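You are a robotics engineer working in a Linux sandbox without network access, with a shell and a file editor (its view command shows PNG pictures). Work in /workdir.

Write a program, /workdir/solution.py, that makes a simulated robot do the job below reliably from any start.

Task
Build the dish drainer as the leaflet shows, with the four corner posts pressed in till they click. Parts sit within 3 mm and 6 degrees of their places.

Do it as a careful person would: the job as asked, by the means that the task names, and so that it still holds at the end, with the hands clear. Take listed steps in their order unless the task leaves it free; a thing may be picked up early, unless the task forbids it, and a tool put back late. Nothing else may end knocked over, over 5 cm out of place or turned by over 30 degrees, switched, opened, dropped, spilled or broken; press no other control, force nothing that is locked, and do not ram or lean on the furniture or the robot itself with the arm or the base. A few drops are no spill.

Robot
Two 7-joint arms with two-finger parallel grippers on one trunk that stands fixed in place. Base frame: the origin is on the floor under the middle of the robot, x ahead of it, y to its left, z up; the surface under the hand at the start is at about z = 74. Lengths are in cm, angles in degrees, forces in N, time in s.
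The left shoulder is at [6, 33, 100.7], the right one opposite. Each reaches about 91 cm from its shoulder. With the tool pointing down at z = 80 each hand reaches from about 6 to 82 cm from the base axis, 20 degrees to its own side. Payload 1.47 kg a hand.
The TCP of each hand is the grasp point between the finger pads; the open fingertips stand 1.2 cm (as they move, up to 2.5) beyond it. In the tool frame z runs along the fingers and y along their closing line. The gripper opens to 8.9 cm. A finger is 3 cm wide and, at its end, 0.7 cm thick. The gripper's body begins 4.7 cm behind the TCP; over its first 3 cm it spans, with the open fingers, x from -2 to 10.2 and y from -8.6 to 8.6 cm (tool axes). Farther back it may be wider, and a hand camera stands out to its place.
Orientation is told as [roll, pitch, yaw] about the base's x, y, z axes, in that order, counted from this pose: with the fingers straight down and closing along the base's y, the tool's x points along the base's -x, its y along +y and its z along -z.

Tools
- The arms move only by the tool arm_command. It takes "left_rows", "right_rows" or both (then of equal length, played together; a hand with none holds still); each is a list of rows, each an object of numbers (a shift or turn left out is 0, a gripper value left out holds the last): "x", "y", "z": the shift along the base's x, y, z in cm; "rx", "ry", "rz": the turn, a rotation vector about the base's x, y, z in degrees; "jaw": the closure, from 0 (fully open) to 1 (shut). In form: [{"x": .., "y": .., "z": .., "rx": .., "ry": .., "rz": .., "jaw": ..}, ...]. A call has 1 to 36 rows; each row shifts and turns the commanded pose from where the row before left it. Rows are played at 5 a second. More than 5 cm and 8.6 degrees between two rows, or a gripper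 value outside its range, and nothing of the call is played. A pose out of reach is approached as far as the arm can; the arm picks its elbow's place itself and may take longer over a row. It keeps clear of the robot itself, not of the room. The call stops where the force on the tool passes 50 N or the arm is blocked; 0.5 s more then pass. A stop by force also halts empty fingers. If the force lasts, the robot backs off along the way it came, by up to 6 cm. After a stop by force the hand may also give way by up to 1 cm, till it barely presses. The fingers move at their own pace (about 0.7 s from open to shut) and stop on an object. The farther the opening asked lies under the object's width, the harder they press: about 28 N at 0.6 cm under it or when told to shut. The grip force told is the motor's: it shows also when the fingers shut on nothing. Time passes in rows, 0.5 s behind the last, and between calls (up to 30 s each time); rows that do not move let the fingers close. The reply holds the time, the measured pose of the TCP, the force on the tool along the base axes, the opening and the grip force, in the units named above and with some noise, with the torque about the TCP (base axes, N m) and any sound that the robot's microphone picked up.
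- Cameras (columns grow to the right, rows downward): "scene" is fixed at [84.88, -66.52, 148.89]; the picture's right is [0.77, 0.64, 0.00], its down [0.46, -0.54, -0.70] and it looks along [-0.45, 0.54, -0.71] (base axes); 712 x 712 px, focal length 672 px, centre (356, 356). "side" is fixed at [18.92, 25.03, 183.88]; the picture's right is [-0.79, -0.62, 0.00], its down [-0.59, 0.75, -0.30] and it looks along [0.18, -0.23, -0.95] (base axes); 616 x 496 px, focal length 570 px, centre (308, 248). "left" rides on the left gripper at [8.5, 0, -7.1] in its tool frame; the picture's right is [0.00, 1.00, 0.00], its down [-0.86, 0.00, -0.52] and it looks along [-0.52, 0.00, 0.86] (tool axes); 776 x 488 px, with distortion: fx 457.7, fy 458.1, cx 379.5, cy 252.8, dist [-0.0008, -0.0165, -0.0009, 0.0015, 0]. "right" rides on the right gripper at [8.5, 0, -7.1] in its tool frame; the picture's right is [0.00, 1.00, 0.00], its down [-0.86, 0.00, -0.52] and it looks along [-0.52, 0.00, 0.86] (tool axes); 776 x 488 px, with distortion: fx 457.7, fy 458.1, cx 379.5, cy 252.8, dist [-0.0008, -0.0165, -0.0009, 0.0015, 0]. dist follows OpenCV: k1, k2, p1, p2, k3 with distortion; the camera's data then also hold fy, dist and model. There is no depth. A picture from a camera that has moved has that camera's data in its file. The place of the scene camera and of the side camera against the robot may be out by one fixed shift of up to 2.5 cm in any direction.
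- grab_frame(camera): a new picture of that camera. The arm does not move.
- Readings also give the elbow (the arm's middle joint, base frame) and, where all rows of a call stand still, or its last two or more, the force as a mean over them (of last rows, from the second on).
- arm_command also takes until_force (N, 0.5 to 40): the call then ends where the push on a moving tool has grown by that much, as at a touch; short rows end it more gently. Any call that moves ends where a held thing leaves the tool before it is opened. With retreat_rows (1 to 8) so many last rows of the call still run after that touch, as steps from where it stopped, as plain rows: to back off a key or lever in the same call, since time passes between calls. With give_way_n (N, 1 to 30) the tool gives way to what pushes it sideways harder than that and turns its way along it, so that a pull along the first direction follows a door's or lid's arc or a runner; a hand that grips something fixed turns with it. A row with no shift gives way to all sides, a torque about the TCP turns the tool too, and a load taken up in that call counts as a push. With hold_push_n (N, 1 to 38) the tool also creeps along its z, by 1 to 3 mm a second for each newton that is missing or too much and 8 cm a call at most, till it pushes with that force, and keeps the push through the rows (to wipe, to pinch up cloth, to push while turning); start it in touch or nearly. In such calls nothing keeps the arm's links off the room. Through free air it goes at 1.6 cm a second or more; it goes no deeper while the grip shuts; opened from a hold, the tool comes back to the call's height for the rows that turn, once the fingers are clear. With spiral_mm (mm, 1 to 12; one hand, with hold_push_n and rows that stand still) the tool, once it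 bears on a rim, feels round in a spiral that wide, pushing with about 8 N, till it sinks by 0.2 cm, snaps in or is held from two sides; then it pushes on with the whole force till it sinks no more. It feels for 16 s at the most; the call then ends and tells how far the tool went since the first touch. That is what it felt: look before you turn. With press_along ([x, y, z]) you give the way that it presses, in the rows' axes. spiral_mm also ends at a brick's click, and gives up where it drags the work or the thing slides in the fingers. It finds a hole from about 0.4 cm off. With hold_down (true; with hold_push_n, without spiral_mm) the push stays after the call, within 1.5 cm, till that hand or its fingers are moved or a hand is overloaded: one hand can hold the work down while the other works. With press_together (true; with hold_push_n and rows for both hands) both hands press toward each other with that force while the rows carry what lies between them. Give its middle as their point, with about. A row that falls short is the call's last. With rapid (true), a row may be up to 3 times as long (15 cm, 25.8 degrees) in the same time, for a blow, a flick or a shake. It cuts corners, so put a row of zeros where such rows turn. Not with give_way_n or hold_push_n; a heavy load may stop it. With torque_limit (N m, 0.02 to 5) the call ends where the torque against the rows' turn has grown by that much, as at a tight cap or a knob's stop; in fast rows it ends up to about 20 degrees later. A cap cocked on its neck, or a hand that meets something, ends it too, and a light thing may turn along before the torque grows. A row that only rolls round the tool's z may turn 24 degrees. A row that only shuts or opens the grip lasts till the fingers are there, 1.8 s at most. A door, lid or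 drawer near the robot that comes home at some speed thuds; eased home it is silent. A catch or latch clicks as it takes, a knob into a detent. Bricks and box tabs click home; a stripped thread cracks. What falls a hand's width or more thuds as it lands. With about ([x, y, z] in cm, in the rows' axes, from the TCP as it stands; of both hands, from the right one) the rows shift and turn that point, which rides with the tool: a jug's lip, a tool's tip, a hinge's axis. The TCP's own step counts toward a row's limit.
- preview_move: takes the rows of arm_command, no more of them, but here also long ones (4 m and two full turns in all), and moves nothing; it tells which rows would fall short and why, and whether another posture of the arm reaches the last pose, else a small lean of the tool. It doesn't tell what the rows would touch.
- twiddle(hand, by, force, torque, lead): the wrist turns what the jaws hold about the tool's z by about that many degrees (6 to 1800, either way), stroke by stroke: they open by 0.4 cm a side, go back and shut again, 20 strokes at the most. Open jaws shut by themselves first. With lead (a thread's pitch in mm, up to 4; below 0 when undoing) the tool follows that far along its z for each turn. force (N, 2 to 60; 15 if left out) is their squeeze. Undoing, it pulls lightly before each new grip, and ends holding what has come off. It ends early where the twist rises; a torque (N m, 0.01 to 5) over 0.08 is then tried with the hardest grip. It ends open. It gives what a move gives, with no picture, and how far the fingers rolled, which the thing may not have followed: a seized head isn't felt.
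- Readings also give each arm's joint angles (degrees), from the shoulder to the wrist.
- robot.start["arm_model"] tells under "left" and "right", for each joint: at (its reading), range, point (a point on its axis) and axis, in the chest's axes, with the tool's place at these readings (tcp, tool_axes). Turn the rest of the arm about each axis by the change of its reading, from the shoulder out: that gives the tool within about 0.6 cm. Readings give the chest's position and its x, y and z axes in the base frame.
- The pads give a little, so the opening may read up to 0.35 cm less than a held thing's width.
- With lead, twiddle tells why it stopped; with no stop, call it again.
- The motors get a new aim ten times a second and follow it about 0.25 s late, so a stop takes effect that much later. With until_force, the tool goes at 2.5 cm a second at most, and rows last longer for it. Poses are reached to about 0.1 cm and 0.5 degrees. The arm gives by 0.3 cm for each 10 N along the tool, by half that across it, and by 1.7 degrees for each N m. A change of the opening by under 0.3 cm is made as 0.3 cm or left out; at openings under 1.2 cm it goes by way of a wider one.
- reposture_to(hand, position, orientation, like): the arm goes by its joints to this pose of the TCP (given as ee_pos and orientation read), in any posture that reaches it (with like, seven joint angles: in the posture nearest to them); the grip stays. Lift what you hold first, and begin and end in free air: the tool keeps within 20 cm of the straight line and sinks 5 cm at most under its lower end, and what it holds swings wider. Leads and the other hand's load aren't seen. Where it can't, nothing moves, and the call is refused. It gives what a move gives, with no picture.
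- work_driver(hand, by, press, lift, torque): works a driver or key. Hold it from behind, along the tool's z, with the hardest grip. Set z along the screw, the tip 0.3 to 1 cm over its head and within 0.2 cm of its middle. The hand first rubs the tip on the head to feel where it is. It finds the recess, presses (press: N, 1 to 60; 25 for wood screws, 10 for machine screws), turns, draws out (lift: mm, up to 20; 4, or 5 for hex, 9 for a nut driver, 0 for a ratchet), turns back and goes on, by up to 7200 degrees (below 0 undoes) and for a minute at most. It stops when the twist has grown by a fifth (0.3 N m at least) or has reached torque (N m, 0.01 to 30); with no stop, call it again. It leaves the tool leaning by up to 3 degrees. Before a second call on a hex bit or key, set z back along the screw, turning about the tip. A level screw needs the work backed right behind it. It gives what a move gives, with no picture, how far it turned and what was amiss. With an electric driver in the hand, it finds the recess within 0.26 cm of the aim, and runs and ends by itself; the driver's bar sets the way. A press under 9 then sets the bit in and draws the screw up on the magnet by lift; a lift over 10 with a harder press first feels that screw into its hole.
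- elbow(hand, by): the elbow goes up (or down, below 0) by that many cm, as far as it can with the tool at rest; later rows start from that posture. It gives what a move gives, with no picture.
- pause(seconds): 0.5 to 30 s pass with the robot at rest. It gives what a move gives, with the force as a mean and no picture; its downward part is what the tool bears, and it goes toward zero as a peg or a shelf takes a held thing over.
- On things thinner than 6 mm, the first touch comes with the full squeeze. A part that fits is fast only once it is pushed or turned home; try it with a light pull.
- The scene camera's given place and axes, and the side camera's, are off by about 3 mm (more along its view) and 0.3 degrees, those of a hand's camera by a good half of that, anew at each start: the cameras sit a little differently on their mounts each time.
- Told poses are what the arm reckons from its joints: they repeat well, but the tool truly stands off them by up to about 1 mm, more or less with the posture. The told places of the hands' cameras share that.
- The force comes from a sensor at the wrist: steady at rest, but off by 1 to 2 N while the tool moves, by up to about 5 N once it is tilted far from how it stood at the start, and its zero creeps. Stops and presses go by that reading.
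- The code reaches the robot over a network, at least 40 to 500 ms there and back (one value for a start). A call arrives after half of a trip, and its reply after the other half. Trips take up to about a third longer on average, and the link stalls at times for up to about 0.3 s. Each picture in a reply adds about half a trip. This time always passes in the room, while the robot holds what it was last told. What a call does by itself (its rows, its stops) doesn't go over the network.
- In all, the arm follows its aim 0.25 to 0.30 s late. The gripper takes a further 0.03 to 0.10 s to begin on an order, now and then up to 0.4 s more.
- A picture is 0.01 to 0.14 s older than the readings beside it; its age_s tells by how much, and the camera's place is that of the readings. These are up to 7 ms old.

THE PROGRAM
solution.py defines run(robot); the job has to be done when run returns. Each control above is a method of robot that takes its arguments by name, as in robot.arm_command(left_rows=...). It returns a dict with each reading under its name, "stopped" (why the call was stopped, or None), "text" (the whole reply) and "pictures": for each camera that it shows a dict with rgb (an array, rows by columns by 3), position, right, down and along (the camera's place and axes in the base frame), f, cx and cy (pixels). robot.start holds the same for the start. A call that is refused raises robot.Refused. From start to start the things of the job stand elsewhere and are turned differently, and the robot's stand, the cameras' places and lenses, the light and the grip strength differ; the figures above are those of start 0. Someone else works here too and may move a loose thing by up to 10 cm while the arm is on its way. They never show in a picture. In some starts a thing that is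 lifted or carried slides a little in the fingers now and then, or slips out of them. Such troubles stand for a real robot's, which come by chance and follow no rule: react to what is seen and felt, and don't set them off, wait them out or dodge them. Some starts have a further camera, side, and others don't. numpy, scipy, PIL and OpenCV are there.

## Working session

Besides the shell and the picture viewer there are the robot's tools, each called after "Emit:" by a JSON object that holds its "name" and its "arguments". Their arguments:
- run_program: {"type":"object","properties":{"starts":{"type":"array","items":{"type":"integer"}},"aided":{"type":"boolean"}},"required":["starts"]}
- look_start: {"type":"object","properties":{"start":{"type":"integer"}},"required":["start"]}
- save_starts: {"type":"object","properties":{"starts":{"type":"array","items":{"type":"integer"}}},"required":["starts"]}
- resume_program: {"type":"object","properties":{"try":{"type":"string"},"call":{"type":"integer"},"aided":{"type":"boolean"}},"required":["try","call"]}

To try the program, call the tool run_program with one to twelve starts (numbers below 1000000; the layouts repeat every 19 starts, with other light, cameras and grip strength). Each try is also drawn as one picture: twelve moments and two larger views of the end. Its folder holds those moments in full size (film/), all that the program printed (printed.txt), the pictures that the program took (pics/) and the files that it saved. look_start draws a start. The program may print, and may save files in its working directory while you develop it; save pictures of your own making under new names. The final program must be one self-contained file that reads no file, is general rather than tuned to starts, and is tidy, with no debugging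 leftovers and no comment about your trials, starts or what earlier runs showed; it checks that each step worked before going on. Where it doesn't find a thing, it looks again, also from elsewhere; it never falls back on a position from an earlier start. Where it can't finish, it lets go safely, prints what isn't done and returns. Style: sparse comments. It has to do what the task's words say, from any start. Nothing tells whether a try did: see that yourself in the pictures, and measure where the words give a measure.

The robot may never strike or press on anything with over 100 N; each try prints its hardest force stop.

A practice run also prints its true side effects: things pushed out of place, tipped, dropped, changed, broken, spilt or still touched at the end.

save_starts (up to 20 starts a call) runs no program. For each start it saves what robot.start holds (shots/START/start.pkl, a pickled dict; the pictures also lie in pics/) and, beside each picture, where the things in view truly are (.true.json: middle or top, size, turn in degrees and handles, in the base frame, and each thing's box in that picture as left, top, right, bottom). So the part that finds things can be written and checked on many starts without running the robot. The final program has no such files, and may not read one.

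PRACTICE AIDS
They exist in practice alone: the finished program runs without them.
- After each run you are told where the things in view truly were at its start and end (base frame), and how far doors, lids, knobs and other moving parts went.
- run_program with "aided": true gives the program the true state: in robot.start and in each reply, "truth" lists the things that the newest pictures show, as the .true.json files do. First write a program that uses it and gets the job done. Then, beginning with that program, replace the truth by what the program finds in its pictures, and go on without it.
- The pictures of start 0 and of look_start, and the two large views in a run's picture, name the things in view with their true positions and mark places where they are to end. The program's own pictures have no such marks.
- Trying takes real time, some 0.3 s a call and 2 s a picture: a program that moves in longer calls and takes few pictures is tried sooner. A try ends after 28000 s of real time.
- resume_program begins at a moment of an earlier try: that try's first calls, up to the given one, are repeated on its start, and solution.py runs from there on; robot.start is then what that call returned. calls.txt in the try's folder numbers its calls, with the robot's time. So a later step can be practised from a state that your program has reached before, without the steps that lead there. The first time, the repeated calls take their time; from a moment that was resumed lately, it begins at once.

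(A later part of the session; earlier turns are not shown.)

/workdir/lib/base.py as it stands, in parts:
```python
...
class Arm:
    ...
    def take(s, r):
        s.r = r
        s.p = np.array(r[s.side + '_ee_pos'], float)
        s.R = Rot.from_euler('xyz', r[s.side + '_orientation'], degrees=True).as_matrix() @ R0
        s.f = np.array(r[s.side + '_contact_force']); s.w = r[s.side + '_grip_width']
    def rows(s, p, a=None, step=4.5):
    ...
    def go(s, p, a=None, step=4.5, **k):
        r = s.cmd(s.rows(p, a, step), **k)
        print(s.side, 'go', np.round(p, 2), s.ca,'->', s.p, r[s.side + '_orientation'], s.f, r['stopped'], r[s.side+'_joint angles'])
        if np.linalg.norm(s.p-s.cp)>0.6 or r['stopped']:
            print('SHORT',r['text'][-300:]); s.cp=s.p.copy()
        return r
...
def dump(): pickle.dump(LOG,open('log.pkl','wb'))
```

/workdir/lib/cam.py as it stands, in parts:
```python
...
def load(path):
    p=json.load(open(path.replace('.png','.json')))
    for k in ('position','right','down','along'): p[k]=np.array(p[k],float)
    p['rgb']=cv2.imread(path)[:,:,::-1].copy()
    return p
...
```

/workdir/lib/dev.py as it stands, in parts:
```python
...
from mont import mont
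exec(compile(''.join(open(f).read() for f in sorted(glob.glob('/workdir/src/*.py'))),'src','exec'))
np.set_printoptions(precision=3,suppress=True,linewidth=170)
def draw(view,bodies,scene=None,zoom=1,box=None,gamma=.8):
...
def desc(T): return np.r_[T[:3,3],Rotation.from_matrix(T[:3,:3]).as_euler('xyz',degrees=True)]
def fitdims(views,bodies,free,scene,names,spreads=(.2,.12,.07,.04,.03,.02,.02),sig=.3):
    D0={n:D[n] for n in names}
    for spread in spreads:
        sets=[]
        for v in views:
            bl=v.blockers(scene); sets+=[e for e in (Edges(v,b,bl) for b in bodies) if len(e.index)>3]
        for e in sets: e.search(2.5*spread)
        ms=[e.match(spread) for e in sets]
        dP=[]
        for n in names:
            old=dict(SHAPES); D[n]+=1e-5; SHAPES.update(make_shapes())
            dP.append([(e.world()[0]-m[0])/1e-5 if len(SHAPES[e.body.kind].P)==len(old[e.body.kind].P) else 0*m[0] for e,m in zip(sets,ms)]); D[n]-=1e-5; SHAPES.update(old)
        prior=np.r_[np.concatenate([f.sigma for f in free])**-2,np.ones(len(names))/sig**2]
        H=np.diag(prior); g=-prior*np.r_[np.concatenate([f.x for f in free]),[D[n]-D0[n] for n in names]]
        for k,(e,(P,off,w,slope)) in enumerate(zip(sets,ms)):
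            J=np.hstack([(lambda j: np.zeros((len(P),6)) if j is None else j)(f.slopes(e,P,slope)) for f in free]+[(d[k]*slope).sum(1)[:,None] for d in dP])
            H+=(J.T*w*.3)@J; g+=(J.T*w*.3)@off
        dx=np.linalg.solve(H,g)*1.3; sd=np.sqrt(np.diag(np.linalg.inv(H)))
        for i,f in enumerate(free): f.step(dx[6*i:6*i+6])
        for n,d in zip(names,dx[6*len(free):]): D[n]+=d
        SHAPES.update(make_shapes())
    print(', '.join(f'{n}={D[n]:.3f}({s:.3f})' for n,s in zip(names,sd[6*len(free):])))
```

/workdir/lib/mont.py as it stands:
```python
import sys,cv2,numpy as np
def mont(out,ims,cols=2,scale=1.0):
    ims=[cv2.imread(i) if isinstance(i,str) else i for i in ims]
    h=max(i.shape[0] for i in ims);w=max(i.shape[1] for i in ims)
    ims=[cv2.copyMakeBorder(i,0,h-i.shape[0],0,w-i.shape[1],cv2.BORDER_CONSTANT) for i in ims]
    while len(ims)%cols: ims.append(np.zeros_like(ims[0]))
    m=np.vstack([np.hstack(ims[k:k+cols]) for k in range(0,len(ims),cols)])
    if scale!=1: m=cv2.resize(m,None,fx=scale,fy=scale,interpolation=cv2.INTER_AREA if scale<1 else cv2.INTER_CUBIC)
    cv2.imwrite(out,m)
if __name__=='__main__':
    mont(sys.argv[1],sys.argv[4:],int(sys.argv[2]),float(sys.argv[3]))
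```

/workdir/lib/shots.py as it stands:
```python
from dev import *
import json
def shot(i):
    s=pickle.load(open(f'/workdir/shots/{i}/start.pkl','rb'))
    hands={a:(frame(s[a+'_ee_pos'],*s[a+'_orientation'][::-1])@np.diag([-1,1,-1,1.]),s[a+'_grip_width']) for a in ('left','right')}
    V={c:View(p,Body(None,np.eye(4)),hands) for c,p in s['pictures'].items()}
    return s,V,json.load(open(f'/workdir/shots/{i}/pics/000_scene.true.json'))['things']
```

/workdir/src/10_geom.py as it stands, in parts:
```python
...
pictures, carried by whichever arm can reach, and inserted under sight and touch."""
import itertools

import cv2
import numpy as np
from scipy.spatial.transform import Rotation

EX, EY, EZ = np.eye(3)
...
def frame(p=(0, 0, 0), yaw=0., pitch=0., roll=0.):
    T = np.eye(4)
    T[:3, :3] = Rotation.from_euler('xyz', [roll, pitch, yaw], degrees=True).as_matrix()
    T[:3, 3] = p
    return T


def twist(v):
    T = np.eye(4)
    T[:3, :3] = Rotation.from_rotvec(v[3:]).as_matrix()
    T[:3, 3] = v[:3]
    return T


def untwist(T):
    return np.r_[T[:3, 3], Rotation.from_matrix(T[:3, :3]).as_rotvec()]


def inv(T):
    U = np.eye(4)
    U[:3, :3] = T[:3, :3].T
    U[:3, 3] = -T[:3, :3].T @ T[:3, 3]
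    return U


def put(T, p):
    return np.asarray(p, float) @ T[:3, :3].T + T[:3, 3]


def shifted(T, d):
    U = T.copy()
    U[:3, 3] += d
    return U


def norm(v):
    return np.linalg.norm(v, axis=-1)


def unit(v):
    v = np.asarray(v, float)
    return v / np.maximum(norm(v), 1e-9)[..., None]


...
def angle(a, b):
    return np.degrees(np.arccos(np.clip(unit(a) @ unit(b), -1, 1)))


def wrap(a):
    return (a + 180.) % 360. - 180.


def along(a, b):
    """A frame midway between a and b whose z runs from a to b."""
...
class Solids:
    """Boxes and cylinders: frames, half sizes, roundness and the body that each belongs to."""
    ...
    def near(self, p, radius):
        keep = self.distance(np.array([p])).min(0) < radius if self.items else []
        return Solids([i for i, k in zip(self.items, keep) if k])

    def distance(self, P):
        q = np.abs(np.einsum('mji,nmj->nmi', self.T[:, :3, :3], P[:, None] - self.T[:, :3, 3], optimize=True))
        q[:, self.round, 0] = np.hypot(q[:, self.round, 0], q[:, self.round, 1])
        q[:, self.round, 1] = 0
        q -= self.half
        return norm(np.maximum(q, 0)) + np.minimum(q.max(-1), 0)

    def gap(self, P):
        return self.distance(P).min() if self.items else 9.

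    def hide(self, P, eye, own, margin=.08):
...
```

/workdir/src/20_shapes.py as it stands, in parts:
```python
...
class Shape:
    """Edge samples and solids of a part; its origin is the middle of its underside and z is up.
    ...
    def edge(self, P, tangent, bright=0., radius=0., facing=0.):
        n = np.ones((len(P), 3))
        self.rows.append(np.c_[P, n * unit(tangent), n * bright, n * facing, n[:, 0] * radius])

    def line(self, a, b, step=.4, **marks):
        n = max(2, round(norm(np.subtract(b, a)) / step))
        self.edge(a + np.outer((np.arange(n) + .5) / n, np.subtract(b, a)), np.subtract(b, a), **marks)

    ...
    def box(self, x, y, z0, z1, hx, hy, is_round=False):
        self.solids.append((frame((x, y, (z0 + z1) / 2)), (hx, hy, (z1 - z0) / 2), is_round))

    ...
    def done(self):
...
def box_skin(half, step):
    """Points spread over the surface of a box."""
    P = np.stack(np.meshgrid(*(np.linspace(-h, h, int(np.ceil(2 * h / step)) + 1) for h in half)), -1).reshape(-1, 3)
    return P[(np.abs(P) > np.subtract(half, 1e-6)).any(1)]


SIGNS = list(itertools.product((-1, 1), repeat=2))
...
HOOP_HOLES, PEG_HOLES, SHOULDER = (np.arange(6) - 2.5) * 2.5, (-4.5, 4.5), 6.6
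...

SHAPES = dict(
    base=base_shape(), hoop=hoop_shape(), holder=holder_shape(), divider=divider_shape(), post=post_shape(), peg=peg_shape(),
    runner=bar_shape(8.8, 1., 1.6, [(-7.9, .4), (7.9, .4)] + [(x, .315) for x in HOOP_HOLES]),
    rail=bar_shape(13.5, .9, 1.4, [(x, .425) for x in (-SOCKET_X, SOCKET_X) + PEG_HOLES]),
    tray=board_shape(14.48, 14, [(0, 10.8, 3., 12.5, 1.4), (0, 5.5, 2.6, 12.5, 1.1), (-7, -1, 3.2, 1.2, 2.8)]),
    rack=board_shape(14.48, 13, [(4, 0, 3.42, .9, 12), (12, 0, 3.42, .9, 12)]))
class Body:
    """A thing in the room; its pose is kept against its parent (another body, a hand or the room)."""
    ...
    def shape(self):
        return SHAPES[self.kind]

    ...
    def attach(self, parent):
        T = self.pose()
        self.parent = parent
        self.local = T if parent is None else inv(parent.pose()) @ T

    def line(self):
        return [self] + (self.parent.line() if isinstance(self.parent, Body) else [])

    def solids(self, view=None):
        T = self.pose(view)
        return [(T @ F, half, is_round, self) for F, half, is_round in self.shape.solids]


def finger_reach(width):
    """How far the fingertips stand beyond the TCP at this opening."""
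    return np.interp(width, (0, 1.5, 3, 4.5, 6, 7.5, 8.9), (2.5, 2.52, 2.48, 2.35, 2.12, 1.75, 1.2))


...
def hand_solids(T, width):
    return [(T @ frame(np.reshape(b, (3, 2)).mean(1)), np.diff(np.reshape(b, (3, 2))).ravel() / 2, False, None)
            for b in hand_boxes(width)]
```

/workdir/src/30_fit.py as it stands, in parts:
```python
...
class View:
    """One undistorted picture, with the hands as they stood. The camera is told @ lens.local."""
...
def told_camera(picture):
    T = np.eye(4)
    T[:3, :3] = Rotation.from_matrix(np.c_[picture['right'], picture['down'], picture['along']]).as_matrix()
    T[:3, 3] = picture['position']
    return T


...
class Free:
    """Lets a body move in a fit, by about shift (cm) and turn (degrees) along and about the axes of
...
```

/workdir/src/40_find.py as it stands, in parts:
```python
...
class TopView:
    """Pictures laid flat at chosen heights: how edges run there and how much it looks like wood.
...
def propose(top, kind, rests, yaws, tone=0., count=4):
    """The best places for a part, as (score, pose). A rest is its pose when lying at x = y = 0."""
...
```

```bash
cd /workdir; python - <<'E'
import re
s=open('src/10_geom.py').read()
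s=s.replace("import itertools\n","import functools\nimport itertools\nfrom collections import namedtuple\n").replace("from scipy.spatial","from scipy.optimize import linear_sum_assignment\nfrom scipy.spatial")
open('src/10_geom.py','w').write(s)
s=open('src/20_shapes.py').read()
s=s.replace('''SHAPES = dict(
''','''def leaflet_shape():
    """The leaflet on its stand; its origin is the middle of its lower edge."""
    s = Shape()
    s.box(9.5, 0, 0, .2, 9.5, 21)
    s.solids.append((frame(pitch=32) @ frame((.3, 0, 15)), (.3, 21.5, 15), False))
    s.line((0, -21, .1), (0, 21, .1), bright=EX)
    return s.done()


SHAPES = dict(
''').replace("    tray=board_shape","    leaflet=leaflet_shape(),\n    tray=board_shape")
s+='''

@functools.cache
def hand_skin(width):
    """Points on the gripper and the clearance that each of them needs."""
    skins = [put(T, box_skin(half, .5 if i < 4 else 1.4)) for i, (T, half, _, _) in enumerate(hand_solids(np.eye(4), width))]
    return np.vstack(skins), np.concatenate([np.full(len(P), .14 if i < 4 else .6) for i, P in enumerate(skins)])
'''
open('src/20_shapes.py','w').write(s)
E
cat > src/50_arm.py <<'E'


# ---------------------------------------------------------------- the arms

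UPRIGHT = np.diag([-1., 1., -1., 1.])
OPEN = 8.9


class Trouble(Exception):
    """A step did not go as planned."""


def lean_of(T):
    return unit(np.cross(T[:3, 2], EZ)) * np.radians(angle(T[:3, 2], -EZ))


def heading(T):
    """The tool's yaw with its lean taken out."""
    return np.degrees(np.arctan2(-T[1, 0] - T[0, 1], T[1, 1] - T[0, 0]))


def tool_at(state):
    """The tool's pose from position, heading and lean."""
    return shifted(twist(np.r_[0, 0, 0, state[4:]]) @ frame(yaw=state[3]) @ UPRIGHT, state[:3])


class Arm:
    def __init__(self, robot, side, arms):
        self.robot, self.side, self.arms = robot, side, arms
        self.sign = 1 if side == 'left' else -1
        self.shoulder = np.add(robot.start['chest position'], robot.start['arm_model'][side]['point'][1])
        self.lens = Body(None, np.eye(4))
        self.read(robot.start)
        self.mount = inv(self.T) @ told_camera(robot.start['pictures'][side])

    def read(self, reply):
        self.T = frame(reply[self.side + '_ee_pos'], *reply[self.side + '_orientation'][::-1]) @ UPRIGHT
        self.width = reply[self.side + '_grip_width']
        self.force = np.array(reply[self.side + '_contact_force'])
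        self.roll = 180 + self.sign * reply[self.side + '_joint angles'][6]

    def pose(self, view=None):
        return self.T if view is None else view.hands[self.side][0]

    def view(self, picture):
        return View(picture, self.lens, {a.side: (a.T, a.width) for a in self.arms})

    def look(self):
        return self.view(self.robot.grab_frame(camera=self.side)['pictures'][self.side])

    def wrist(self, T):
        """The way from the shoulder to the wrist joint."""
        z = T[:3, 2]
        d = T[:3, 3] - 24.7 * z - self.shoulder
        return d - 7.6 * unit(d - (d @ z) * z)

    def bearing(self, T):
        d = self.wrist(T)
        return np.degrees(np.arctan2(d[1], d[0]))

    def spare(self, T):
        return 63.9 - norm(self.wrist(T))

    def winding(self, T):
        """How far the last joint stands from the middle of its range."""
        return wrap(heading(T) - self.bearing(T) - 180)

    def strain(self, T):
        """The cost of working at T and of lifting from there."""
        if T[2, 2] > -.52:
            return np.inf
        spare, winding = min(self.spare(T), self.spare(shifted(T, 7 * EZ))), abs(self.winding(T))
        return np.inf if spare < 0 or winding > 152 else max(0, 3 - spare) / 3 + max(0, winding - 70) / 60

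    def pulled_in(self, T):
        while self.spare(T) < 0 and T[0, 3] > 25:
            T = shifted(T, -.2 * unit(self.wrist(T) * (1, 1, 0)))
        return T

    def path(self, goal, step):
        """Poses on the straight way to goal; the hand turns the way round that its last joint allows."""
        a, b = (np.r_[T[:3, 3], heading(T), lean_of(T)] for T in (self.T, goal))
        if abs(wrap(b[3] - a[3])) < 8:
            b[3] = a[3] + wrap(b[3] - a[3])
        else:
            middle = self.bearing(self.T) + self.roll
            a[3], b[3] = middle + wrap(a[3] - middle), self.bearing(goal) + 180 + self.winding(goal)
        n = max(1, norm((b - a)[:3]) / step, (abs(b[3] - a[3]) + np.degrees(norm((b - a)[4:]))) / 8)
        return [tool_at(s) for s in np.linspace(a, b, int(np.ceil(n)) + 1)[1:]]

    def command(self, rows, **options):
        reply = self.robot.arm_command(**{self.side + '_rows': rows}, **options)
        for arm in self.arms:
            arm.read(reply)
        return reply

    def follow(self, poses, step=4.5, **options):
        """Moves through the poses. Returns why the move was stopped, or None."""
        rows = []
        for A, B in zip([self.T] + poses, poses):
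            d = np.r_[(B - A)[:3, 3], np.degrees(untwist(B @ inv(A))[3:])]
            n = int(np.ceil(max(norm(d[:3]) / step, norm(d[3:]) / 8.4, .1)))
            rows += [dict(zip(('x', 'y', 'z', 'rx', 'ry', 'rz'), map(float, d / n)))] * n
        for i in range(0, len(rows), 36):
            self.reply = self.command(rows[i:i + 36], **options)
            if self.reply['stopped']:
                return self.reply['stopped']

    def shift(self, d, step=2., **options):
        return self.follow([shifted(self.T, d)], step, **options)

    def off(self, goal):
        """The worst miss of the TCP and of points 8 cm from it."""
        P = np.vstack([8 * np.eye(3), -8 * EX, 0 * EX])
        return norm(put(goal, P) - put(self.T, P)).max()

    def settle(self, goal, within=.05):
        for _ in range(3):
            if self.off(goal) < within:
                return
            if self.follow([goal], 2.):
                raise Trouble('the hand met something')

    def jaw(self, width):
        self.command([dict(jaw=float(np.clip(1 - width / OPEN, 0, 1)))])
E
cat > src/60_plan.py <<'E'


# ---------------------------------------------------------------- choosing grips

# The way the jaws close, the width there, heights of the lowest pad corner, and places along the part.
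Grip = namedtuple('Grip', 'turn width lows places')
GRIPS = dict(runner=Grip(0, 2., (.3, .7, 1.1), (0, -3, 3, -5.5, 5.5)), rail=Grip(0, 1.8, (.25,), (0, -3, 3, -7, 7)),
             hoop=Grip(90, .6, (7.,), (0,)), holder=Grip(90, 5., (6.,), (0,)), divider=Grip(0, .3, (8., 8.4), (0,)),
             post=Grip(0, 1.4, (4.3,), (0,)), peg=Grip(0, 1.3, (3.9,), (0,)))
Plan = namedtuple('Plan', 'cost arm take leave opening')


@functools.cache
def symmetries(kind):
    middle = frame(SHAPES[kind].middle)
    flips = (0, 180) if kind in ('runner', 'rail', 'divider') else (0,)
    return [middle @ frame(yaw=yaw, roll=flip) @ inv(middle)
            for yaw in range(0, 360, 15 if kind in ('post', 'peg') else 180) for flip in flips]


@functools.cache
def grasps(kind):
    """The tool's poses on a part, each with a cost. The tool may lean about the line that the jaws close along."""
    grip, found = GRIPS[kind], []
    for lean, low, x in itertools.product((0, 12, 24, 35, 45, -12, -24, -40), grip.lows, grip.places):
        depth, a = (.65 if len(grip.places) > 1 else 1.1), np.radians(abs(lean))
        G = frame((x, 0, low + depth * np.cos(a) + 1.5 * np.sin(a)), grip.turn, lean) @ UPRIGHT
        cost = (lean / 22) ** 2 * (1 if lean > 0 else 3) + abs(x) / 4 + 3 * (low - grip.lows[0])
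        found.append((cost, G @ frame((0, 0, depth - finger_reach(grip.width)))))
    return found


def release_width(kind):
    return max(GRIPS[kind].width + .8, 1.3)


def way_out(T):
    """The direction nearest to straight up in which open fingers slide off a part."""
    return unit(EZ - T[2, 1] * T[:3, 1])


class Planner:
    """Finds the arm and the grasp that suit both where a part lies and where it is to go."""

    def __init__(self, arms, solids):
        self.arms, self.solids = arms, solids
        self.choices, self.fits, self.around = (functools.cache(f) for f in (self._choices, self._fits, self._around))

    def _choices(self, arm, body, g):
        T, G = body.pose(), grasps(body.kind)[g][1]
        costs = [(arm.strain(T @ S @ G), s) for s, S in enumerate(symmetries(body.kind))]
        return sorted(c for c in costs if c[0] < np.inf)

    def _around(self, body):
        return Solids([s for s in self.solids if s[3] is not body]).near(body.pose()[:3, 3], 22)

    def _fits(self, body, g, s, width):
        T = body.pose() @ symmetries(body.kind)[s] @ grasps(body.kind)[g][1]
        skin, need = hand_skin(width)
        for rise in (0, 1, 2.5, 5):
            P = put(T, skin) + rise * way_out(T)
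            if (self.around(body).least(P, .6) < need).any():
                return False
        return True

    def best(self, arm, body, g, widths):
        for extra, width in zip((0, 1.5), widths):
            for cost, s in self.choices(arm, body, g):
                if self.fits(body, g, s, width):
                    return cost + extra, symmetries(body.kind)[s] @ grasps(body.kind)[g][1], width

    def plan(self, part, slot):
        width, found = GRIPS[part.kind].width, Plan(np.inf, *[None] * 4)
        for g, (cost, _) in sorted(enumerate(grasps(part.kind)), key=lambda item: item[1][0]):
            for arm in self.arms:
                ends = [self.choices(arm, b, g) for b in (part, slot)]
                if all(ends) and cost + ends[0][0][0] + ends[1][0][0] < found.cost:
                    take = self.best(arm, part, g, (width + 1.7, width + .9))
                    leave = take and self.best(arm, slot, g, (release_width(part.kind),))
                    if leave and cost + take[0] + leave[0] < found.cost:
                        found = Plan(cost + take[0] + leave[0], arm, take[1], leave[1], take[2])
        return found
E
python - <<'E'
s=open('/workdir/src/10_geom.py').read()
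s=s.replace('''    def gap(self, P):
        return self.distance(P).min() if self.items else 9.
''','''    def least(self, P, limit):
        """Each point's distance to the nearest solid, told exactly only where it is under limit."""
        extent = np.einsum('mij,mj->mi', np.abs(self.T[:, :3, :3]), self.half) + limit
        close = (np.abs(P[:, None] - self.T[:, :3, 3]) < extent).all(2).any(1)
        gap = np.full(len(P), float(limit))
        if close.any():
            gap[close] = self.distance(P[close]).min(1)
        return gap
''')
open('/workdir/src/10_geom.py','w').write(s)
E
cat > t1.py <<'E'
import sys; sys.path.insert(0,'lib')
from shots import *
import time
class Rb: pass
def layout(i):
    s,V,T=shot(i); seen={}
    for c in ('scene','side','left','right'):
        for t in json.load(open(f'shots/{i}/pics/000_{c}.true.json'))['things']: seen[(t['name'],tuple(t['centre']))]=t
    by=lambda n:[t for t in seen.values() if t['name']==n]
    b=by('drainer base')[0]; base=Body('base',frame((*b['centre'][:2],74),b['yaw']))
    r=sorted(by('side rail'),key=lambda t:t['centre'][1]); tray=Body('tray',frame((*r[0]['centre'][:2],74),r[0]['yaw'] if abs(r[0]['yaw'])<90 else r[0]['yaw']+180)@frame((0,12.2,0)))
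    h=by('plate hoop'); rack=Body('rack',frame((*np.mean([t['centre'][:2] for t in h],0),74),h[0]['yaw']+90)@frame((-8,0,0)))
    P=[]
    for t in by('hoop runner'):
        best=None
        for p in np.arange(-12,12,.5):
          for ro in np.arange(-90,91,5):
            F=frame(t['centre'],t['yaw'],p,ro)@frame((0,0,-.8)); z=put(F,SHAPES['runner'].skin)
            e=abs(angle(F[:3,2],EZ)-t['tilt'])/10+abs(z[:,2].min()-t['foot_top_z'][0])*3+max(0,-Solids(rack.solids()[:1]).distance(z).min())*2
            if best is None or e<best[0]: best=(e,F)
        P.append(Body('runner',best[1]))
    t=by('cutlery holder')[0]; P.append(Body('holder',frame((*t['centre'][:2],t['foot_top_z'][0]),t['yaw'])))
    return s,base,tray,rack,P,len(h)
pickle.dump([[(b.kind,b.local) for b in (lambda l:[l[1],l[2],l[3]]+l[4])(layout(i))] for i in range(19)],open('v/layouts.pkl','wb'))
E
python t1.py; cat > t2.py <<'E'
import sys; sys.path.insert(0,'lib')
from shots import *
import time
class Rb: start=shot(0)[0]
arms=[]; arms+=[Arm(Rb,s,arms) for s in ('left','right')]
for i,l in enumerate(pickle.load(open('v/layouts.pkl','rb'))):
    t=time.time()
    base,tray,rack,*P=[Body(k,T) for k,T in l]
    P+=[Body('hoop',frame((8,(k-2.5)*4.1,1.2),90),rack) for k in range(6)]+[Body('rail',frame((0,y,1)),tray) for y in (-7.4,-12.2)]+[Body('divider',frame((-7,-1,1.3),90),tray)]
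    P+=[Body(k,frame((x,y,z)),tray) for x in (-10.5,-3.5,3.5,10.5) for k,y,z in (('peg',5.5,1.4),('post',10.8,1.2))]
    leaf=Body('leaflet',frame((base.local[0,3]+17,base.local[1,3],74)))
    room=[(frame((50,0,64)),(100,200,10),False,None),(frame((50,base.local[1,3]+71,100)),(100,10,100),False,None)]
    steps=[('runner',[(-3.2,y,.45) for y in (-4,4)]),('hoop',[(-3.2+x,0,.45) for x in HOOP_HOLES]),('holder',[(9.4,0,.45)]),('divider',[(9.4,0,.7)]),('post',[(a*12.2,b*8.2,.45) for a,b in SIGNS]),('rail',[(0,y,7.05) for y in (-8.2,8.2)]),('peg',[(a*4.5,b*8.2,7.25) for a,b in SIGNS])]
    out=''
    for kind,ps in steps:
        slots=[Body(kind,frame(p),base) for p in ps]; parts=[p for p in P if p.kind==kind]; out+=' '+kind[:3]+':'
        while slots and parts:
            pl=Planner(arms,room+[s for b in [base,tray,rack,leaf]+P for s in b.solids()])
            M=[[pl.plan(p,s) for s in slots] for p in parts]; C=np.array([[min(m.cost,99) for m in r] for r in M])
            a,b=min(zip(*linear_sum_assignment(C)),key=lambda k:C[k]); m=M[a][b]
            out+='X ' if C[a,b]==99 else f"{m.arm.side[0]}{angle(m.take[:3,2]*(1,1,0)+EZ*abs(m.take[2,2]),EZ):.0f} "
            p,s=parts.pop(a),slots.pop(b); p.local,p.parent=s.local,base
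    print(i,base.local[:2,3],out,round(time.time()-t,1))
E
python t2.py
```

```text
0 [49.5 -2. ]  run:r0 l0  hoo:l0 l0 l0 l0 l0 l0  hol:r0  div:r0  pos:l0 r0 r0 r0  rai:r0 r0  peg:r0 r0 r0 r0  3.4
1 [49.9  1.3]  run:l0 l0  hoo:l0 l0 l0 l0 l0 l0  hol:r0  div:r0  pos:l0 l0 r0 r0  rai:r0 r0  peg:l0 r0 r0 r0  3.6
2 [48.7 -8.1]  run:l0 l12  hoo:l0 l0 l0 l0 l0 l0  hol:r0  div:r0  pos:r0 r0 r0 r0  rai:r0 r0  peg:r0 r0 r0 r0  7.6
3 [57.1 -1.1]  run:r12 X  hoo:l0 l0 l0 l0 l0 l0  hol:r0  div:r0  pos:r0 r0 r0 l0  rai:r0 r0  peg:r0 r0 r0 r12  3.5
4 [62.8  0.3]  run:l0 l0  hoo:l0 l0 l0 l0 l0 l0  hol:r0  div:r0  pos:r0 r0 r0 l12  rai:r0 r24  peg:r0 r0 l12 r12  3.7
5 [44.7  1.5]  run:l0 l12  hoo:l0 l0 l0 l0 l0 l0  hol:r0  div:r0  pos:l0 l0 r0 r0  rai:r0 r0  peg:l0 r0 r0 r0  3.4
6 [48.5 -2.3]  run:l0 X  hoo:l0 l0 l0 l0 l0 l0  hol:r0  div:r0  pos:l0 r0 r0 r0  rai:r0 r0  peg:r0 r0 r0 r0  5.9
7 [56.7  7.9]  run:l0 l12  hoo:l0 l0 l0 l0 l0 l0  hol:r0  div:r0  pos:l0 l0 r0 r0  rai:r0 r12  peg:l0 r0 r0 r12  4.7
8 [65.5  4.8]  run:l0 l0  hoo:l0 l0 l0 l0 l0 l0  hol:r12  div:r0  pos:r0 l0 l12 r12  rai:r0 r24  peg:r0 r12 l12 r24  4.3
9 [65.3 -4.6]  run:l0 X  hoo:l0 l0 l12 l12 l12 l12  hol:r12  div:r0  pos:r0 r0 r12 l12  rai:r0 r24  peg:r0 r0 r12 r24  4.3
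10 [59.6 11.1]  run:l0 l12  hoo:l0 l0 l0 l0 l0 l0  hol:r0  div:r0  pos:l0 l0 r0 r12  rai:r0 r24  peg:l0 r0 l12 r12  6.0
11 [52.9  6.6]  run:l0 l0  hoo:l0 l0 l0 l0 l0 l0  hol:r0  div:r0  pos:l0 l0 l0 r0  rai:r0 r0  peg:l0 l0 r0 r0  3.7
12 [66.9  9.5]  run:l0 l0  hoo:l0 l0 l0 l12 l12 l12  hol:r12  div:r12  pos:l0 r0 l12 r12  rai:r12 r35  peg:r0 r12 l12 l24  5.9
13 [58.3 10.2]  run:l0 l0  hoo:l0 l0 l0 l0 l0 l0  hol:r0  div:r0  pos:l0 l0 l0 l12  rai:r0 r24  peg:l0 r0 r0 l0  4.4
14 [47.2  4.7]  run:l0 l0  hoo:l0 l0 l0 l0 l0 l0  hol:r0  div:r0  pos:l0 l0 l0 r0  rai:r0 r0  peg:l0 l0 r0 r0  4.6
15 [62.6 11.5]  run:l0 l0  hoo:l0 l0 l0 l0 l0 l0  hol:r12  div:r0  pos:l0 l0 r0 r12  rai:r0 l24  peg:l0 r0 l12 l12  4.7
16 [44.8 -9.2]  run:X X  hoo:l0 l0 l0 l0 l0 l0  hol:r0  div:r0  pos:r0 r0 r0 r0  rai:r0 r0  peg:r0 r0 r0 r0  3.9
17 [54.8 -9.4]  run:l0 r0  hoo:l0 l0 l0 l0 l0 l0  hol:r0  div:r0  pos:r0 r0 r0 r0  rai:r0 r0  peg:r0 r0 r0 r0  4.0
18 [61.9 11. ]  run:l0 l0  hoo:l0 l0 l0 l0 l0 l0  hol:r0  div:r0  pos:l0 l0 r0 r12  rai:r0 r35  peg:r0 l0 l12 r12  4.4
```

```bash
cd /workdir; cat >> src/40_find.py <<'E'


# Pitch and roll in which a part can lie, and whether it is lighter or darker than wood.
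LYING = dict(runner=((0, 0), (0, 90)), rail=((0, 0), (0, 90)), holder=((0, 0), (90, 0), (0, 90)), hoop=((90, 0),),
             divider=((0, 90),), post=((90, 0),), peg=((90, 0),))
TONE = dict(runner=1, rail=-1, holder=-1, hoop=.5, divider=1, post=.5, peg=.3)


def resting(kind, pitch, roll, height):
    R = frame(pitch=pitch, roll=roll)
    return shifted(R, np.r_[-put(R, SHAPES[kind].middle)[:2], height - put(R, SHAPES[kind].skin)[:, 2].min()])


def loosely(body, shift, turn):
    return Free(body, shift, turn, frame(body.shape.middle))


def level(body, shift, turn):
    return Free(body, (shift, shift, .03), (.03, .03, turn))


def search(kind, views, centre, half, known):
    """The likeliest pose of a loose part near centre, and how well it shows there."""
    top, best = TopView(views, centre, half, known), (0., None)
    rests = [resting(kind, *lie, z) for lie in LYING[kind] for z in (TABLE, TABLE + 1)]
    yaws = np.arange(0, 180, 3.) if kind in ('runner', 'rail') else np.arange(0, 360, 6.)
    for score, T in propose(top, kind, rests, yaws, TONE[kind], 2)[:5]:
        body = Body(kind, T)
        share, count = fit(views, [body], [loosely(body, .7, 12)], known + [body], .7)[body]
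        dbg('  cand', kind, score, T, body.local, share, count)
        if share * count / (count + 20) > best[0]:
            best = share * count / (count + 20), body.local
    return best
E
cat > src/70_job.py <<'E'


# ---------------------------------------------------------------- the job

# How far each part goes down from where it first meets what takes it.
DEPTH = dict(runner=1.67, hoop=1.6, holder=1.45, divider=8.25, post=2., rail=1.5, peg=1.2)


class Relief:
    """The heights of everything on the table, widened by 2 cm."""

    def __init__(self, bodies):
        self.z = np.full((140, 200), TABLE + 3, np.float32)
        for body in bodies:
            P = put(body.pose(), body.shape.skin)
            np.maximum.at(self.z, self.cells(P), P[:, 2])
        self.z = cv2.dilate(self.z, np.ones((5, 5)))

    def cells(self, P):
        return tuple(np.clip((P[:, :2] + (0, 100)).round().astype(int), 0, (139, 199)).T)

    def lift(self, P):
        return (self.z[self.cells(P)] - P[:, 2]).max() + 1.2


class Job:
    def __init__(self, robot):
        self.robot, self.arms, self.bodies = robot, [], []
        self.arms += [Arm(robot, side, self.arms) for side in ('right', 'left')]
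        self.placed = {}
        self.wall = 50.

    def add(self, kind, local, parent=None):
        self.bodies.append(Body(kind, local, parent))
        return self.bodies[-1]

    def outline(self, arm):
        """Points on a hand and its load, in the tool frame."""
        return np.vstack([hand_skin(round(arm.width, 1))[0]] + [put(b.local, b.shape.skin) for b in self.bodies if b.parent is arm])

    def relief(self):
        return Relief([b for b in self.bodies if not isinstance(b.parent, Arm)])

    def planner(self):
        room = [(frame((50, 0, TABLE - 10)), (100, 200, 10), False, None), (frame((50, self.wall + 10, 100)), (100, 10, 100), False, None)]
        return Planner(self.arms, room + [s for b in self.bodies for s in b.solids()])

    def travel(self, arm, goal):
        """Goes up as far as needed, across and down."""
        skin, relief, way = self.outline(arm), self.relief(), [arm.T] + arm.path(goal, 4.4)
        poses, height = way, 0
        for _ in range(3):
            lifts = [(T[2, 3], relief.lift(put(T, skin))) for T in poses]
            height = max([height] + [z + lift for z, lift in lifts if lift > .01])
            poses = [arm.pulled_in(shifted(T, max(0, height - T[2, 3]) * EZ)) for T in way]
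        stopped = arm.follow(poses[:1] + poses + [poses[-1], goal])
        if stopped or arm.off(goal) > 1.5:
            dbg('TRAVEL', stopped, arm.T, goal, arm.reply['text'][-400:])
            raise Trouble(stopped or 'a pose was out of reach')

    def make_way(self, arm):
        """Parks the other arm."""
        other = self.arms[1 - self.arms.index(arm)]
        spot = frame((27, min(46, self.wall - 13) if other.sign > 0 else -50, 104), 180) @ UPRIGHT
        if norm((other.T - spot)[:3, 3]) > 3:
            self.travel(other, spot)

    def peer(self, arm, point, distance, winding, pitch):
        """Takes a picture of a point from as near to the asked place as the arm can get."""
        d = point - arm.shoulder
        T = frame(yaw=np.degrees(np.arctan2(d[1], d[0])) + 180 + winding, pitch=pitch) @ UPRIGHT
        camera, skin, relief = T @ arm.mount, self.outline(arm), self.relief()
        T = shifted(T, point - put(camera, distance * EZ))
        for _ in range(2):
            P = put(T, skin)
            T = arm.pulled_in(shifted(T, (0, min(0, self.wall - 2 - P[:, 1].max()), max(0, relief.lift(P)))))
        self.travel(arm, T)
        return arm.look()

    def find_fixture(self, kind, views, centre, half, yaws, tone=0.):
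        score, T = propose(TopView(views, centre, half, self.bodies), kind, [frame((0, 0, TABLE))], yaws, tone, 1)[0]
        body = Body(kind, T)
        share = fit(views, [body], [level(body, .5, 2)], self.bodies + [body], .5)[body][0]
        dbg('fixture', kind, score, body.local, share)
        return body.local

    def survey(self):
        right, left = self.arms
        first = [arm.view(self.robot.start['pictures'][arm.side]) for arm in self.arms]
        base = self.base = self.add('base', self.find_fixture('base', first, (56, 0), (34, 36), np.arange(-110, -69, 2.)))
        centre = base.local[:3, 3]
        self.wall = centre[1] + 61
        leaflet = self.add('leaflet', frame(centre + (16, 0, 0)))
        self.seen = {}
        for arm, kind in zip(self.arms, ('tray', 'rack')):
            self.make_way(arm)
            views = [self.peer(arm, centre, 30, winding, pitch) for winding, pitch in ((-110, 0), (0, 15), (110, 0))[::arm.sign]]
            free = [Free(arm.lens, .25, .3), level(base, .3, .5)] + [Free(v.slack, .04, 0) for v in views]
            share = fit(views, [base], free, self.bodies, .5)[base]
            dbg('lens', arm.lens.local, base.local, share, [v.slack.local[:3, 3] for v in views])
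            middle = centre + (-2, arm.sign * 34, 0)
            side = [self.peer(arm, middle, 38, winding, pitch) for winding, pitch in ((100, 10), (0, 15), (-100, 10))[::arm.sign]]
            self.seen[arm] = views + side
            board = self.add(kind, self.find_fixture(kind, side, middle, 26, np.arange(-24, 25, 1.5)))
            if kind == 'rack':
                for i in range(6):
                    self.add('hoop', frame((8, (i - 2.5) * 4.1, 1.2), 90), board)
            else:
                self.add('divider', frame((-7, -1, 1.3), 90), board)
                for y in (-7.4, -12.2):
                    self.add('rail', frame((0, y, 1)), board)
                for x in (-10.5, -3.5, 3.5, 10.5):
                    self.add('peg', frame((x, 5.5, 1.4)), board)
                    self.add('post', frame((x, 10.8, 1.2)), board)
            group = [b for b in self.bodies if board in b.line()]
            shares = fit(side, group, [level(board, .3, 1)] + [Free(v.slack, .04, 0) for v in side], self.bodies, .3)
            dbg('group', board.local, [s for s, n in shares.values()])
            for loose in ('holder',) if kind == 'tray' else ('runner', 'runner'):
                share, T = search(loose, side, middle, 32, self.bodies)
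                dbg('loose', loose, T, share)
                self.add(loose, T)
        self.bodies.remove(leaflet)
        views = first + [v for arm in self.arms for v in self.seen[arm][:3]]
        self.add('leaflet', self.find_fixture('leaflet', views, centre + (20, 0, 0), (14, 34), np.arange(-12, 13, 1.5), 1))

    def pick(self, part, plan):
        arm, kind = plan.arm, part.kind
        self.make_way(arm)
        arm.jaw(plan.opening)
        loose = part.parent is None
        views = []
        if loose:
            winding = arm.winding(part.pose() @ plan.take)
            views.append(self.peer(arm, put(part.pose(), part.shape.middle), 22, winding - np.copysign(70, winding), 0))
        self.travel(arm, shifted(part.pose() @ plan.take, (7 if loose else 5) * EZ))
        views.append(arm.look())
        before = part.pose()
        if loose:
            shares = fit(views, [part], [loosely(part, .3, 3)] + [Free(v.slack, .04, 0) for v in views[:-1]], self.bodies, .4)
        else:
            group = [b for b in self.bodies if part.parent in b.line() and norm((b.pose() - before)[:3, 3]) < 9 or b is part.parent]
            own = level(part, .3, 1) if kind == 'rail' else Free(part, .03, (2, 1, 1) if kind == 'divider' else .8)
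            shares = fit(views, group, [level(part.parent, .15, .2), own], self.bodies, .3)
        dbg('pre', kind, shares[part], 'moved', inv(before) @ part.pose(), 'local', part.local)
        goal = part.pose() @ plan.take
        near = shifted(goal, (2.5 if kind in ('runner', 'rail') else 4 if kind == 'post' else 3) * way_out(goal))
        arm.follow(arm.path(near, 3))
        arm.settle(near)
        if arm.follow([goal], 1., until_force=8):
            dbg('BUMP', arm.reply['text'][-300:], arm.T, goal)
            raise Trouble('the fingers met something')
        dbg(' at', inv(goal) @ arm.T)
        arm.jaw(0)
        dbg(' grip', arm.width, arm.force, inv(goal) @ arm.T)
        if abs(arm.width - GRIPS[kind].width + .05) > .3:
            raise Trouble('the grip missed')
        part.attach(arm)
        part.local = twist(untwist(part.local @ plan.take) * (1, 0, 1, 0, 1, 0)) @ inv(plan.take)
        arm.shift(3 * EZ, 1.)
        dbg(' lifted', arm.width, arm.force)

    def aim(self, arm, part, slot, goal, height):
        """Looks at the part over its place; returns the tool's pose that would seat it."""
        view = arm.look()
        group = [b for b in self.bodies if self.base in b.line()]
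        grip = Free(part, (.08, .04, .08), (.7, 1.5, .4), inv(part.local) @ frame((0, 0, 1.3)))
        free = [grip, level(self.base, .15, .15)]
        shares = fit([view], group + [part], free, self.bodies, .3)
        T = slot.pose() @ goal @ inv(part.local)
        dbg(' aim', height, 'part', shares[part], 'base', shares[self.base], 'grip', grip.x * (1, 1, 1, 57.3, 57.3, 57.3), 'base', free[1].x[:3], 'err', (T - arm.T)[:3, 3], 'w', arm.width)
        return T

    def place(self, part, slot, plan):
        arm, kind = plan.arm, part.kind
        turn = plan.leave @ inv(plan.take)
        seat = slot.pose() @ turn @ inv(part.local)
        for height in (4, .5):
            over = shifted(seat, (DEPTH[kind] + height) * EZ)
            if height > 1:
                self.travel(arm, over)
            else:
                arm.follow(arm.path(over, 2))
                arm.settle(over)
            seat = self.aim(arm, part, slot, turn, height)
        over = shifted(seat, (DEPTH[kind] + .4) * EZ)
        arm.settle(over, .04)
        dbg(' over', inv(over) @ arm.T)
        stopped = arm.follow([shifted(seat, -.8 * EZ)], .25, until_force=7)
        dbg(' down', (arm.T - seat)[:3, 3], arm.force, arm.reply['text'].split('chest axes')[-1][60:], stopped)
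        if kind == 'post':
            stopped = arm.shift(-1.5 * EZ, .15, until_force=30)
            dbg(' press', (arm.T - seat)[:3, 3], arm.force, arm.reply['text'].split('chest axes')[-1][60:], stopped, list(arm.reply))
        arm.jaw(release_width(kind))
        part.parent, part.local = slot.parent, slot.local.copy()
        self.placed[slot] = part
        arm.shift(6 * EZ, 2.)
        view = arm.look()
        own = loosely(part, .2, 2)
        shares = fit([view], [b for b in self.bodies if self.base in b.line()], [own, level(self.base, .1, .15)], self.bodies, .3)
        dbg(' check', shares[part], inv(slot.local) @ part.local)
        part.local = slot.local.copy()

    def step(self, kind, slots):
        slots = [Body(kind, frame(p), parent) for parent, p in slots]
        while todo := [s for s in slots if s not in self.placed]:
            parts = [b for b in self.bodies if b.kind == kind and b not in self.placed.values()]
            planner = self.planner()
            plans = [[planner.plan(p, s) for s in todo] for p in parts]
            costs = np.array([[min(p.cost, 99) for p in row] for row in plans])
            i, j = min(zip(*linear_sum_assignment(costs)), key=lambda k: costs[k])
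            if costs[i, j] == 99:
                raise Trouble(f'no way to place a {kind}')
            dbg('==', kind, plans[i][j].arm.side, costs[i, j], plans[i][j].take, todo[j].local[:3, 3])
            self.pick(parts[i], plans[i][j])
            self.place(parts[i], todo[j], plans[i][j])
        return [self.placed[s] for s in slots]

    def build(self):
        self.survey()
        base = self.base
        self.step('runner', [(base, (RUNNER_X, s * RUNNER_Y, FLOOR)) for s in (-1, 1)])
        self.step('hoop', [(base, (RUNNER_X + x, 0, FLOOR)) for x in HOOP_HOLES])
        holder, = self.step('holder', [(base, (FRAME_X, 0, FLOOR))])
        self.step('divider', [(holder, (0, 0, .25))])
        self.step('post', [(base, (i * SOCKET_X, j * SOCKET_Y, FLOOR)) for i, j in SIGNS])
        rails = self.step('rail', [(base, (0, s * SOCKET_Y, FLOOR + SHOULDER)) for s in (-1, 1)])
        self.step('peg', [(rail, (x, 0, .2)) for rail in rails for x in PEG_HOLES])


def run(robot):
    Job(robot).build()
E
cat > lib/hook.py <<'E'


# ---- dev hook
import pickle, time, traceback
NCALL = [0]
def _fmt(a):
    if isinstance(a, str): return a
    if isinstance(a, np.ndarray) and a.shape == (4, 4):
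        e = Rotation.from_matrix(a[:3, :3]).as_euler('xyz', degrees=True)
        return '<%.2f %.2f %.2f|%.1f %.1f %.1f>' % (*a[:3, 3], *e)
    if isinstance(a, (list, tuple, np.ndarray)): return '(' + ' '.join(map(_fmt, a)) + ')'
    if isinstance(a, (float, np.floating)): return '%.2f' % a
    return str(a)
LOGF = []
def dbg(*a):
    import warnings
    with warnings.catch_warnings():
        warnings.simplefilter('ignore')
        s = '%d ' % NCALL[0] + ' '.join(map(_fmt, a))
    print(s, file=LOGF[0], flush=True) if LOGF else print(s)
class Recorder:
    def __init__(s, robot):
        s.robot, s.start, s.Refused = robot, robot.start, robot.Refused
        s.f = open('rec.pkl', 'wb'); s.save('start', {}, robot.start)
    def save(s, name, k, r):
        r = dict(r); r['pictures'] = {c: {a: b for a, b in p.items() if a != 'rgb'} for c, p in (r.get('pictures') or {}).items()}
        pickle.dump((name, k, r), s.f); s.f.flush()
    def __getattr__(s, name):
        def call(**k):
            r = getattr(s.robot, name)(**k); NCALL[0] += 1; s.save(name, k, r); return r
        return call
_run = run
def run(robot):
    LOGF.append(open('log.txt', 'w')); t = time.time()
    try: _run(Recorder(robot))
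    except Exception: dbg(traceback.format_exc()); print(traceback.format_exc()[-300:])
    dbg('real', time.time() - t, 'cpu', time.process_time())
E
cat > build.py <<'E'
import glob,sys,re
s=''.join(open(f).read() for f in sorted(glob.glob('/workdir/src/*.py')))
mode=sys.argv[1] if len(sys.argv)>1 else 'dev'
if mode=='release': s=re.sub(r'(?m)^ *dbg\(.*\n','',s)
else: s+=open('/workdir/lib/hook.py').read()
if mode=='survey': s+='\nJob.build=Job.survey\n'
open('/workdir/solution.py','w').write(s)
E
python - <<'E'
s=open('/workdir/lib/dev.py').read()
s=s.replace("sorted(glob.glob('/workdir/src/*.py'))),'src'","sorted(glob.glob('/workdir/src/*.py'))+['/workdir/lib/hook.py']),'src'")
s=s[:s.index('def fitdims')]+'''
class End(Exception): pass
class Replay:
    Refused=type('Refused',(Exception,),{})
    def __init__(s,run,stop=10**9):
        s.dir=glob.glob(f'/workdir/runs/{run:03d}_*')[0]; s.rec=[]; s.stop=stop
        f=open(s.dir+'/rec.pkl','rb')
        try:
            while 1: s.rec.append(pickle.load(f))
        except EOFError: pass
        NCALL[0]=0; s.start=s.get(0)
    def get(s,i):
        r=dict(s.rec[i][2]); r['pictures']={c:dict(p,rgb=cv2.imread(f'{s.dir}/pics/{i:03d}_{c}.png')[...,::-1]) for c,p in r['pictures'].items()}
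        return r
    def __getattr__(s,name):
        def call(**k):
            i=NCALL[0]+1
            # skip or hold arm commands so that small changes in the settling do not break the replay
            if name!='arm_command' or 'until_force' in k or 'jaw' in list(k.values())[0][0]:
                while i<len(s.rec) and s.rec[i][0]=='arm_command' and s.plain(i): i+=1
            elif i<len(s.rec) and not (s.rec[i][0]=='arm_command' and s.plain(i)):
                j=i-1
                while s.rec[j][0]!='arm_command': j-=1
                return s.get(j)
            if i>=len(s.rec) or i>s.stop or s.rec[i][0]!=name: raise End(i)
            if i>NCALL[0]+1 and name=='grab_frame':
                for a in s.job.arms: a.read(s.rec[i-1][2])
            NCALL[0]=i; return s.get(i)
        return call
    def plain(s,i):
        k=s.rec[i][1]; return 'until_force' not in k and 'jaw' not in list(k.values())[0][0]
FITS=[]
_fit=fit
def fit(views,bodies,free,scene,reach=.4):
    r=_fit(views,bodies,free,scene,reach)
    if NCALL[0] in SHOW: FITS.append((NCALL[0],[draw(v,bodies,scene,**SHOW[NCALL[0]]) for v in views]))
    return r
SHOW={}
def replay(run,stop=10**9,what='build'):
    r=Replay(run,stop); j=r.job=Job(r)
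    try: getattr(j,what)()
    except End: pass
    return j
'''
open('/workdir/lib/dev.py','w').write(s)
E
python build.py
```

```text
(no output)
```

Emit:
{"name": "run_program", "arguments": {"starts": [0]}}

```text
start 0: the program ran to its end; ended at 179 s after 60 calls; force stops 0; side effects: none; picture: runs/004_start0/film.png
truly, at the start (base frame, cm): drainer base middle [49.5, -2.0, 75.2], turned -91.0 degrees; hoop runner middle [53.4, 44.5, 75.4], turned -157.0 degrees; hoop runner middle [39.9, 25.9, 75.8], turned -117.0 degrees; plate hoop middle [55.4, 38.2, 79.4], turned -91.0 degrees; plate hoop middle [55.3, 34.1, 79.4], turned -91.0 degrees; plate hoop middle [55.3, 30.0, 79.4], turned -91.0 degrees; plate hoop middle [55.2, 25.9, 79.4], turned -91.0 degrees; plate hoop middle [55.1, 21.8, 79.4], turned -91.0 degrees; plate hoop middle [55.0, 17.7, 79.4], turned -91.0 degrees; side rail middle [48.1, -47.0, 75.7], turned -2.0 degrees; side rail middle [48.3, -42.2, 75.7], turned -2.0 degrees; cup peg middle [38.1, -29.0, 78.6], turned -92.0 degrees; cup peg middle [45.1, -29.2, 78.6], turned -92.0 degrees; cup peg middle [52.1, -29.4, 78.6], turned -92.0 degrees; cup peg middle [59.1, -29.6, 78.6], turned -92.0 degrees; cutlery holder middle [54.4, -36.0, 79.2], turned -92.0 degrees
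truly, at the end (base frame, cm): drainer base middle [49.5, -2.0, 75.2], turned -91.0 degrees; hoop runner middle [45.5, 1.3, 75.5], turned 89.0 degrees; hoop runner middle [39.9, 25.9, 75.8], turned -117.0 degrees; plate hoop middle [55.4, 38.2, 79.4], turned -91.0 degrees; plate hoop middle [55.3, 34.1, 79.4], turned -91.0 degrees; plate hoop middle [55.3, 30.0, 79.4], turned -91.0 degrees; plate hoop middle [55.2, 25.9, 79.4], turned -91.0 degrees; plate hoop middle [55.1, 21.8, 79.4], turned -91.0 degrees; plate hoop middle [55.0, 17.7, 79.4], turned -91.0 degrees; side rail middle [48.1, -47.0, 75.7], turned -2.0 degrees; side rail middle [48.3, -42.2, 75.7], turned -2.0 degrees; cup peg middle [38.1, -29.0, 78.6], turned -92.0 degrees; cup peg middle [45.1, -29.2, 78.6], turned -92.0 degrees; cup peg middle [52.1, -29.4, 78.6], turned -92.0 degrees; cup peg middle [59.1, -29.6, 78.6], turned -92.0 degrees; cutlery holder middle [54.4, -36.0, 79.2], turned -92.0 degrees
^^^^^^^^^^^^^^^^^^^^^^^^^^^^^^^^^^^^^^^^^^^^^^^^^^^^^^^^^^^^^^^^^^^^^^
  File "solution.py", line 1080, in step
    self.pick(parts[i], plans[i][j])
    ~~~~~~~~~^^^^^^^^^^^^^^^^^^^^^^^
  File "solution.py", line 1022, in pick
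    raise Trouble('the grip missed')
<run_path>.Trouble: the grip missed
```

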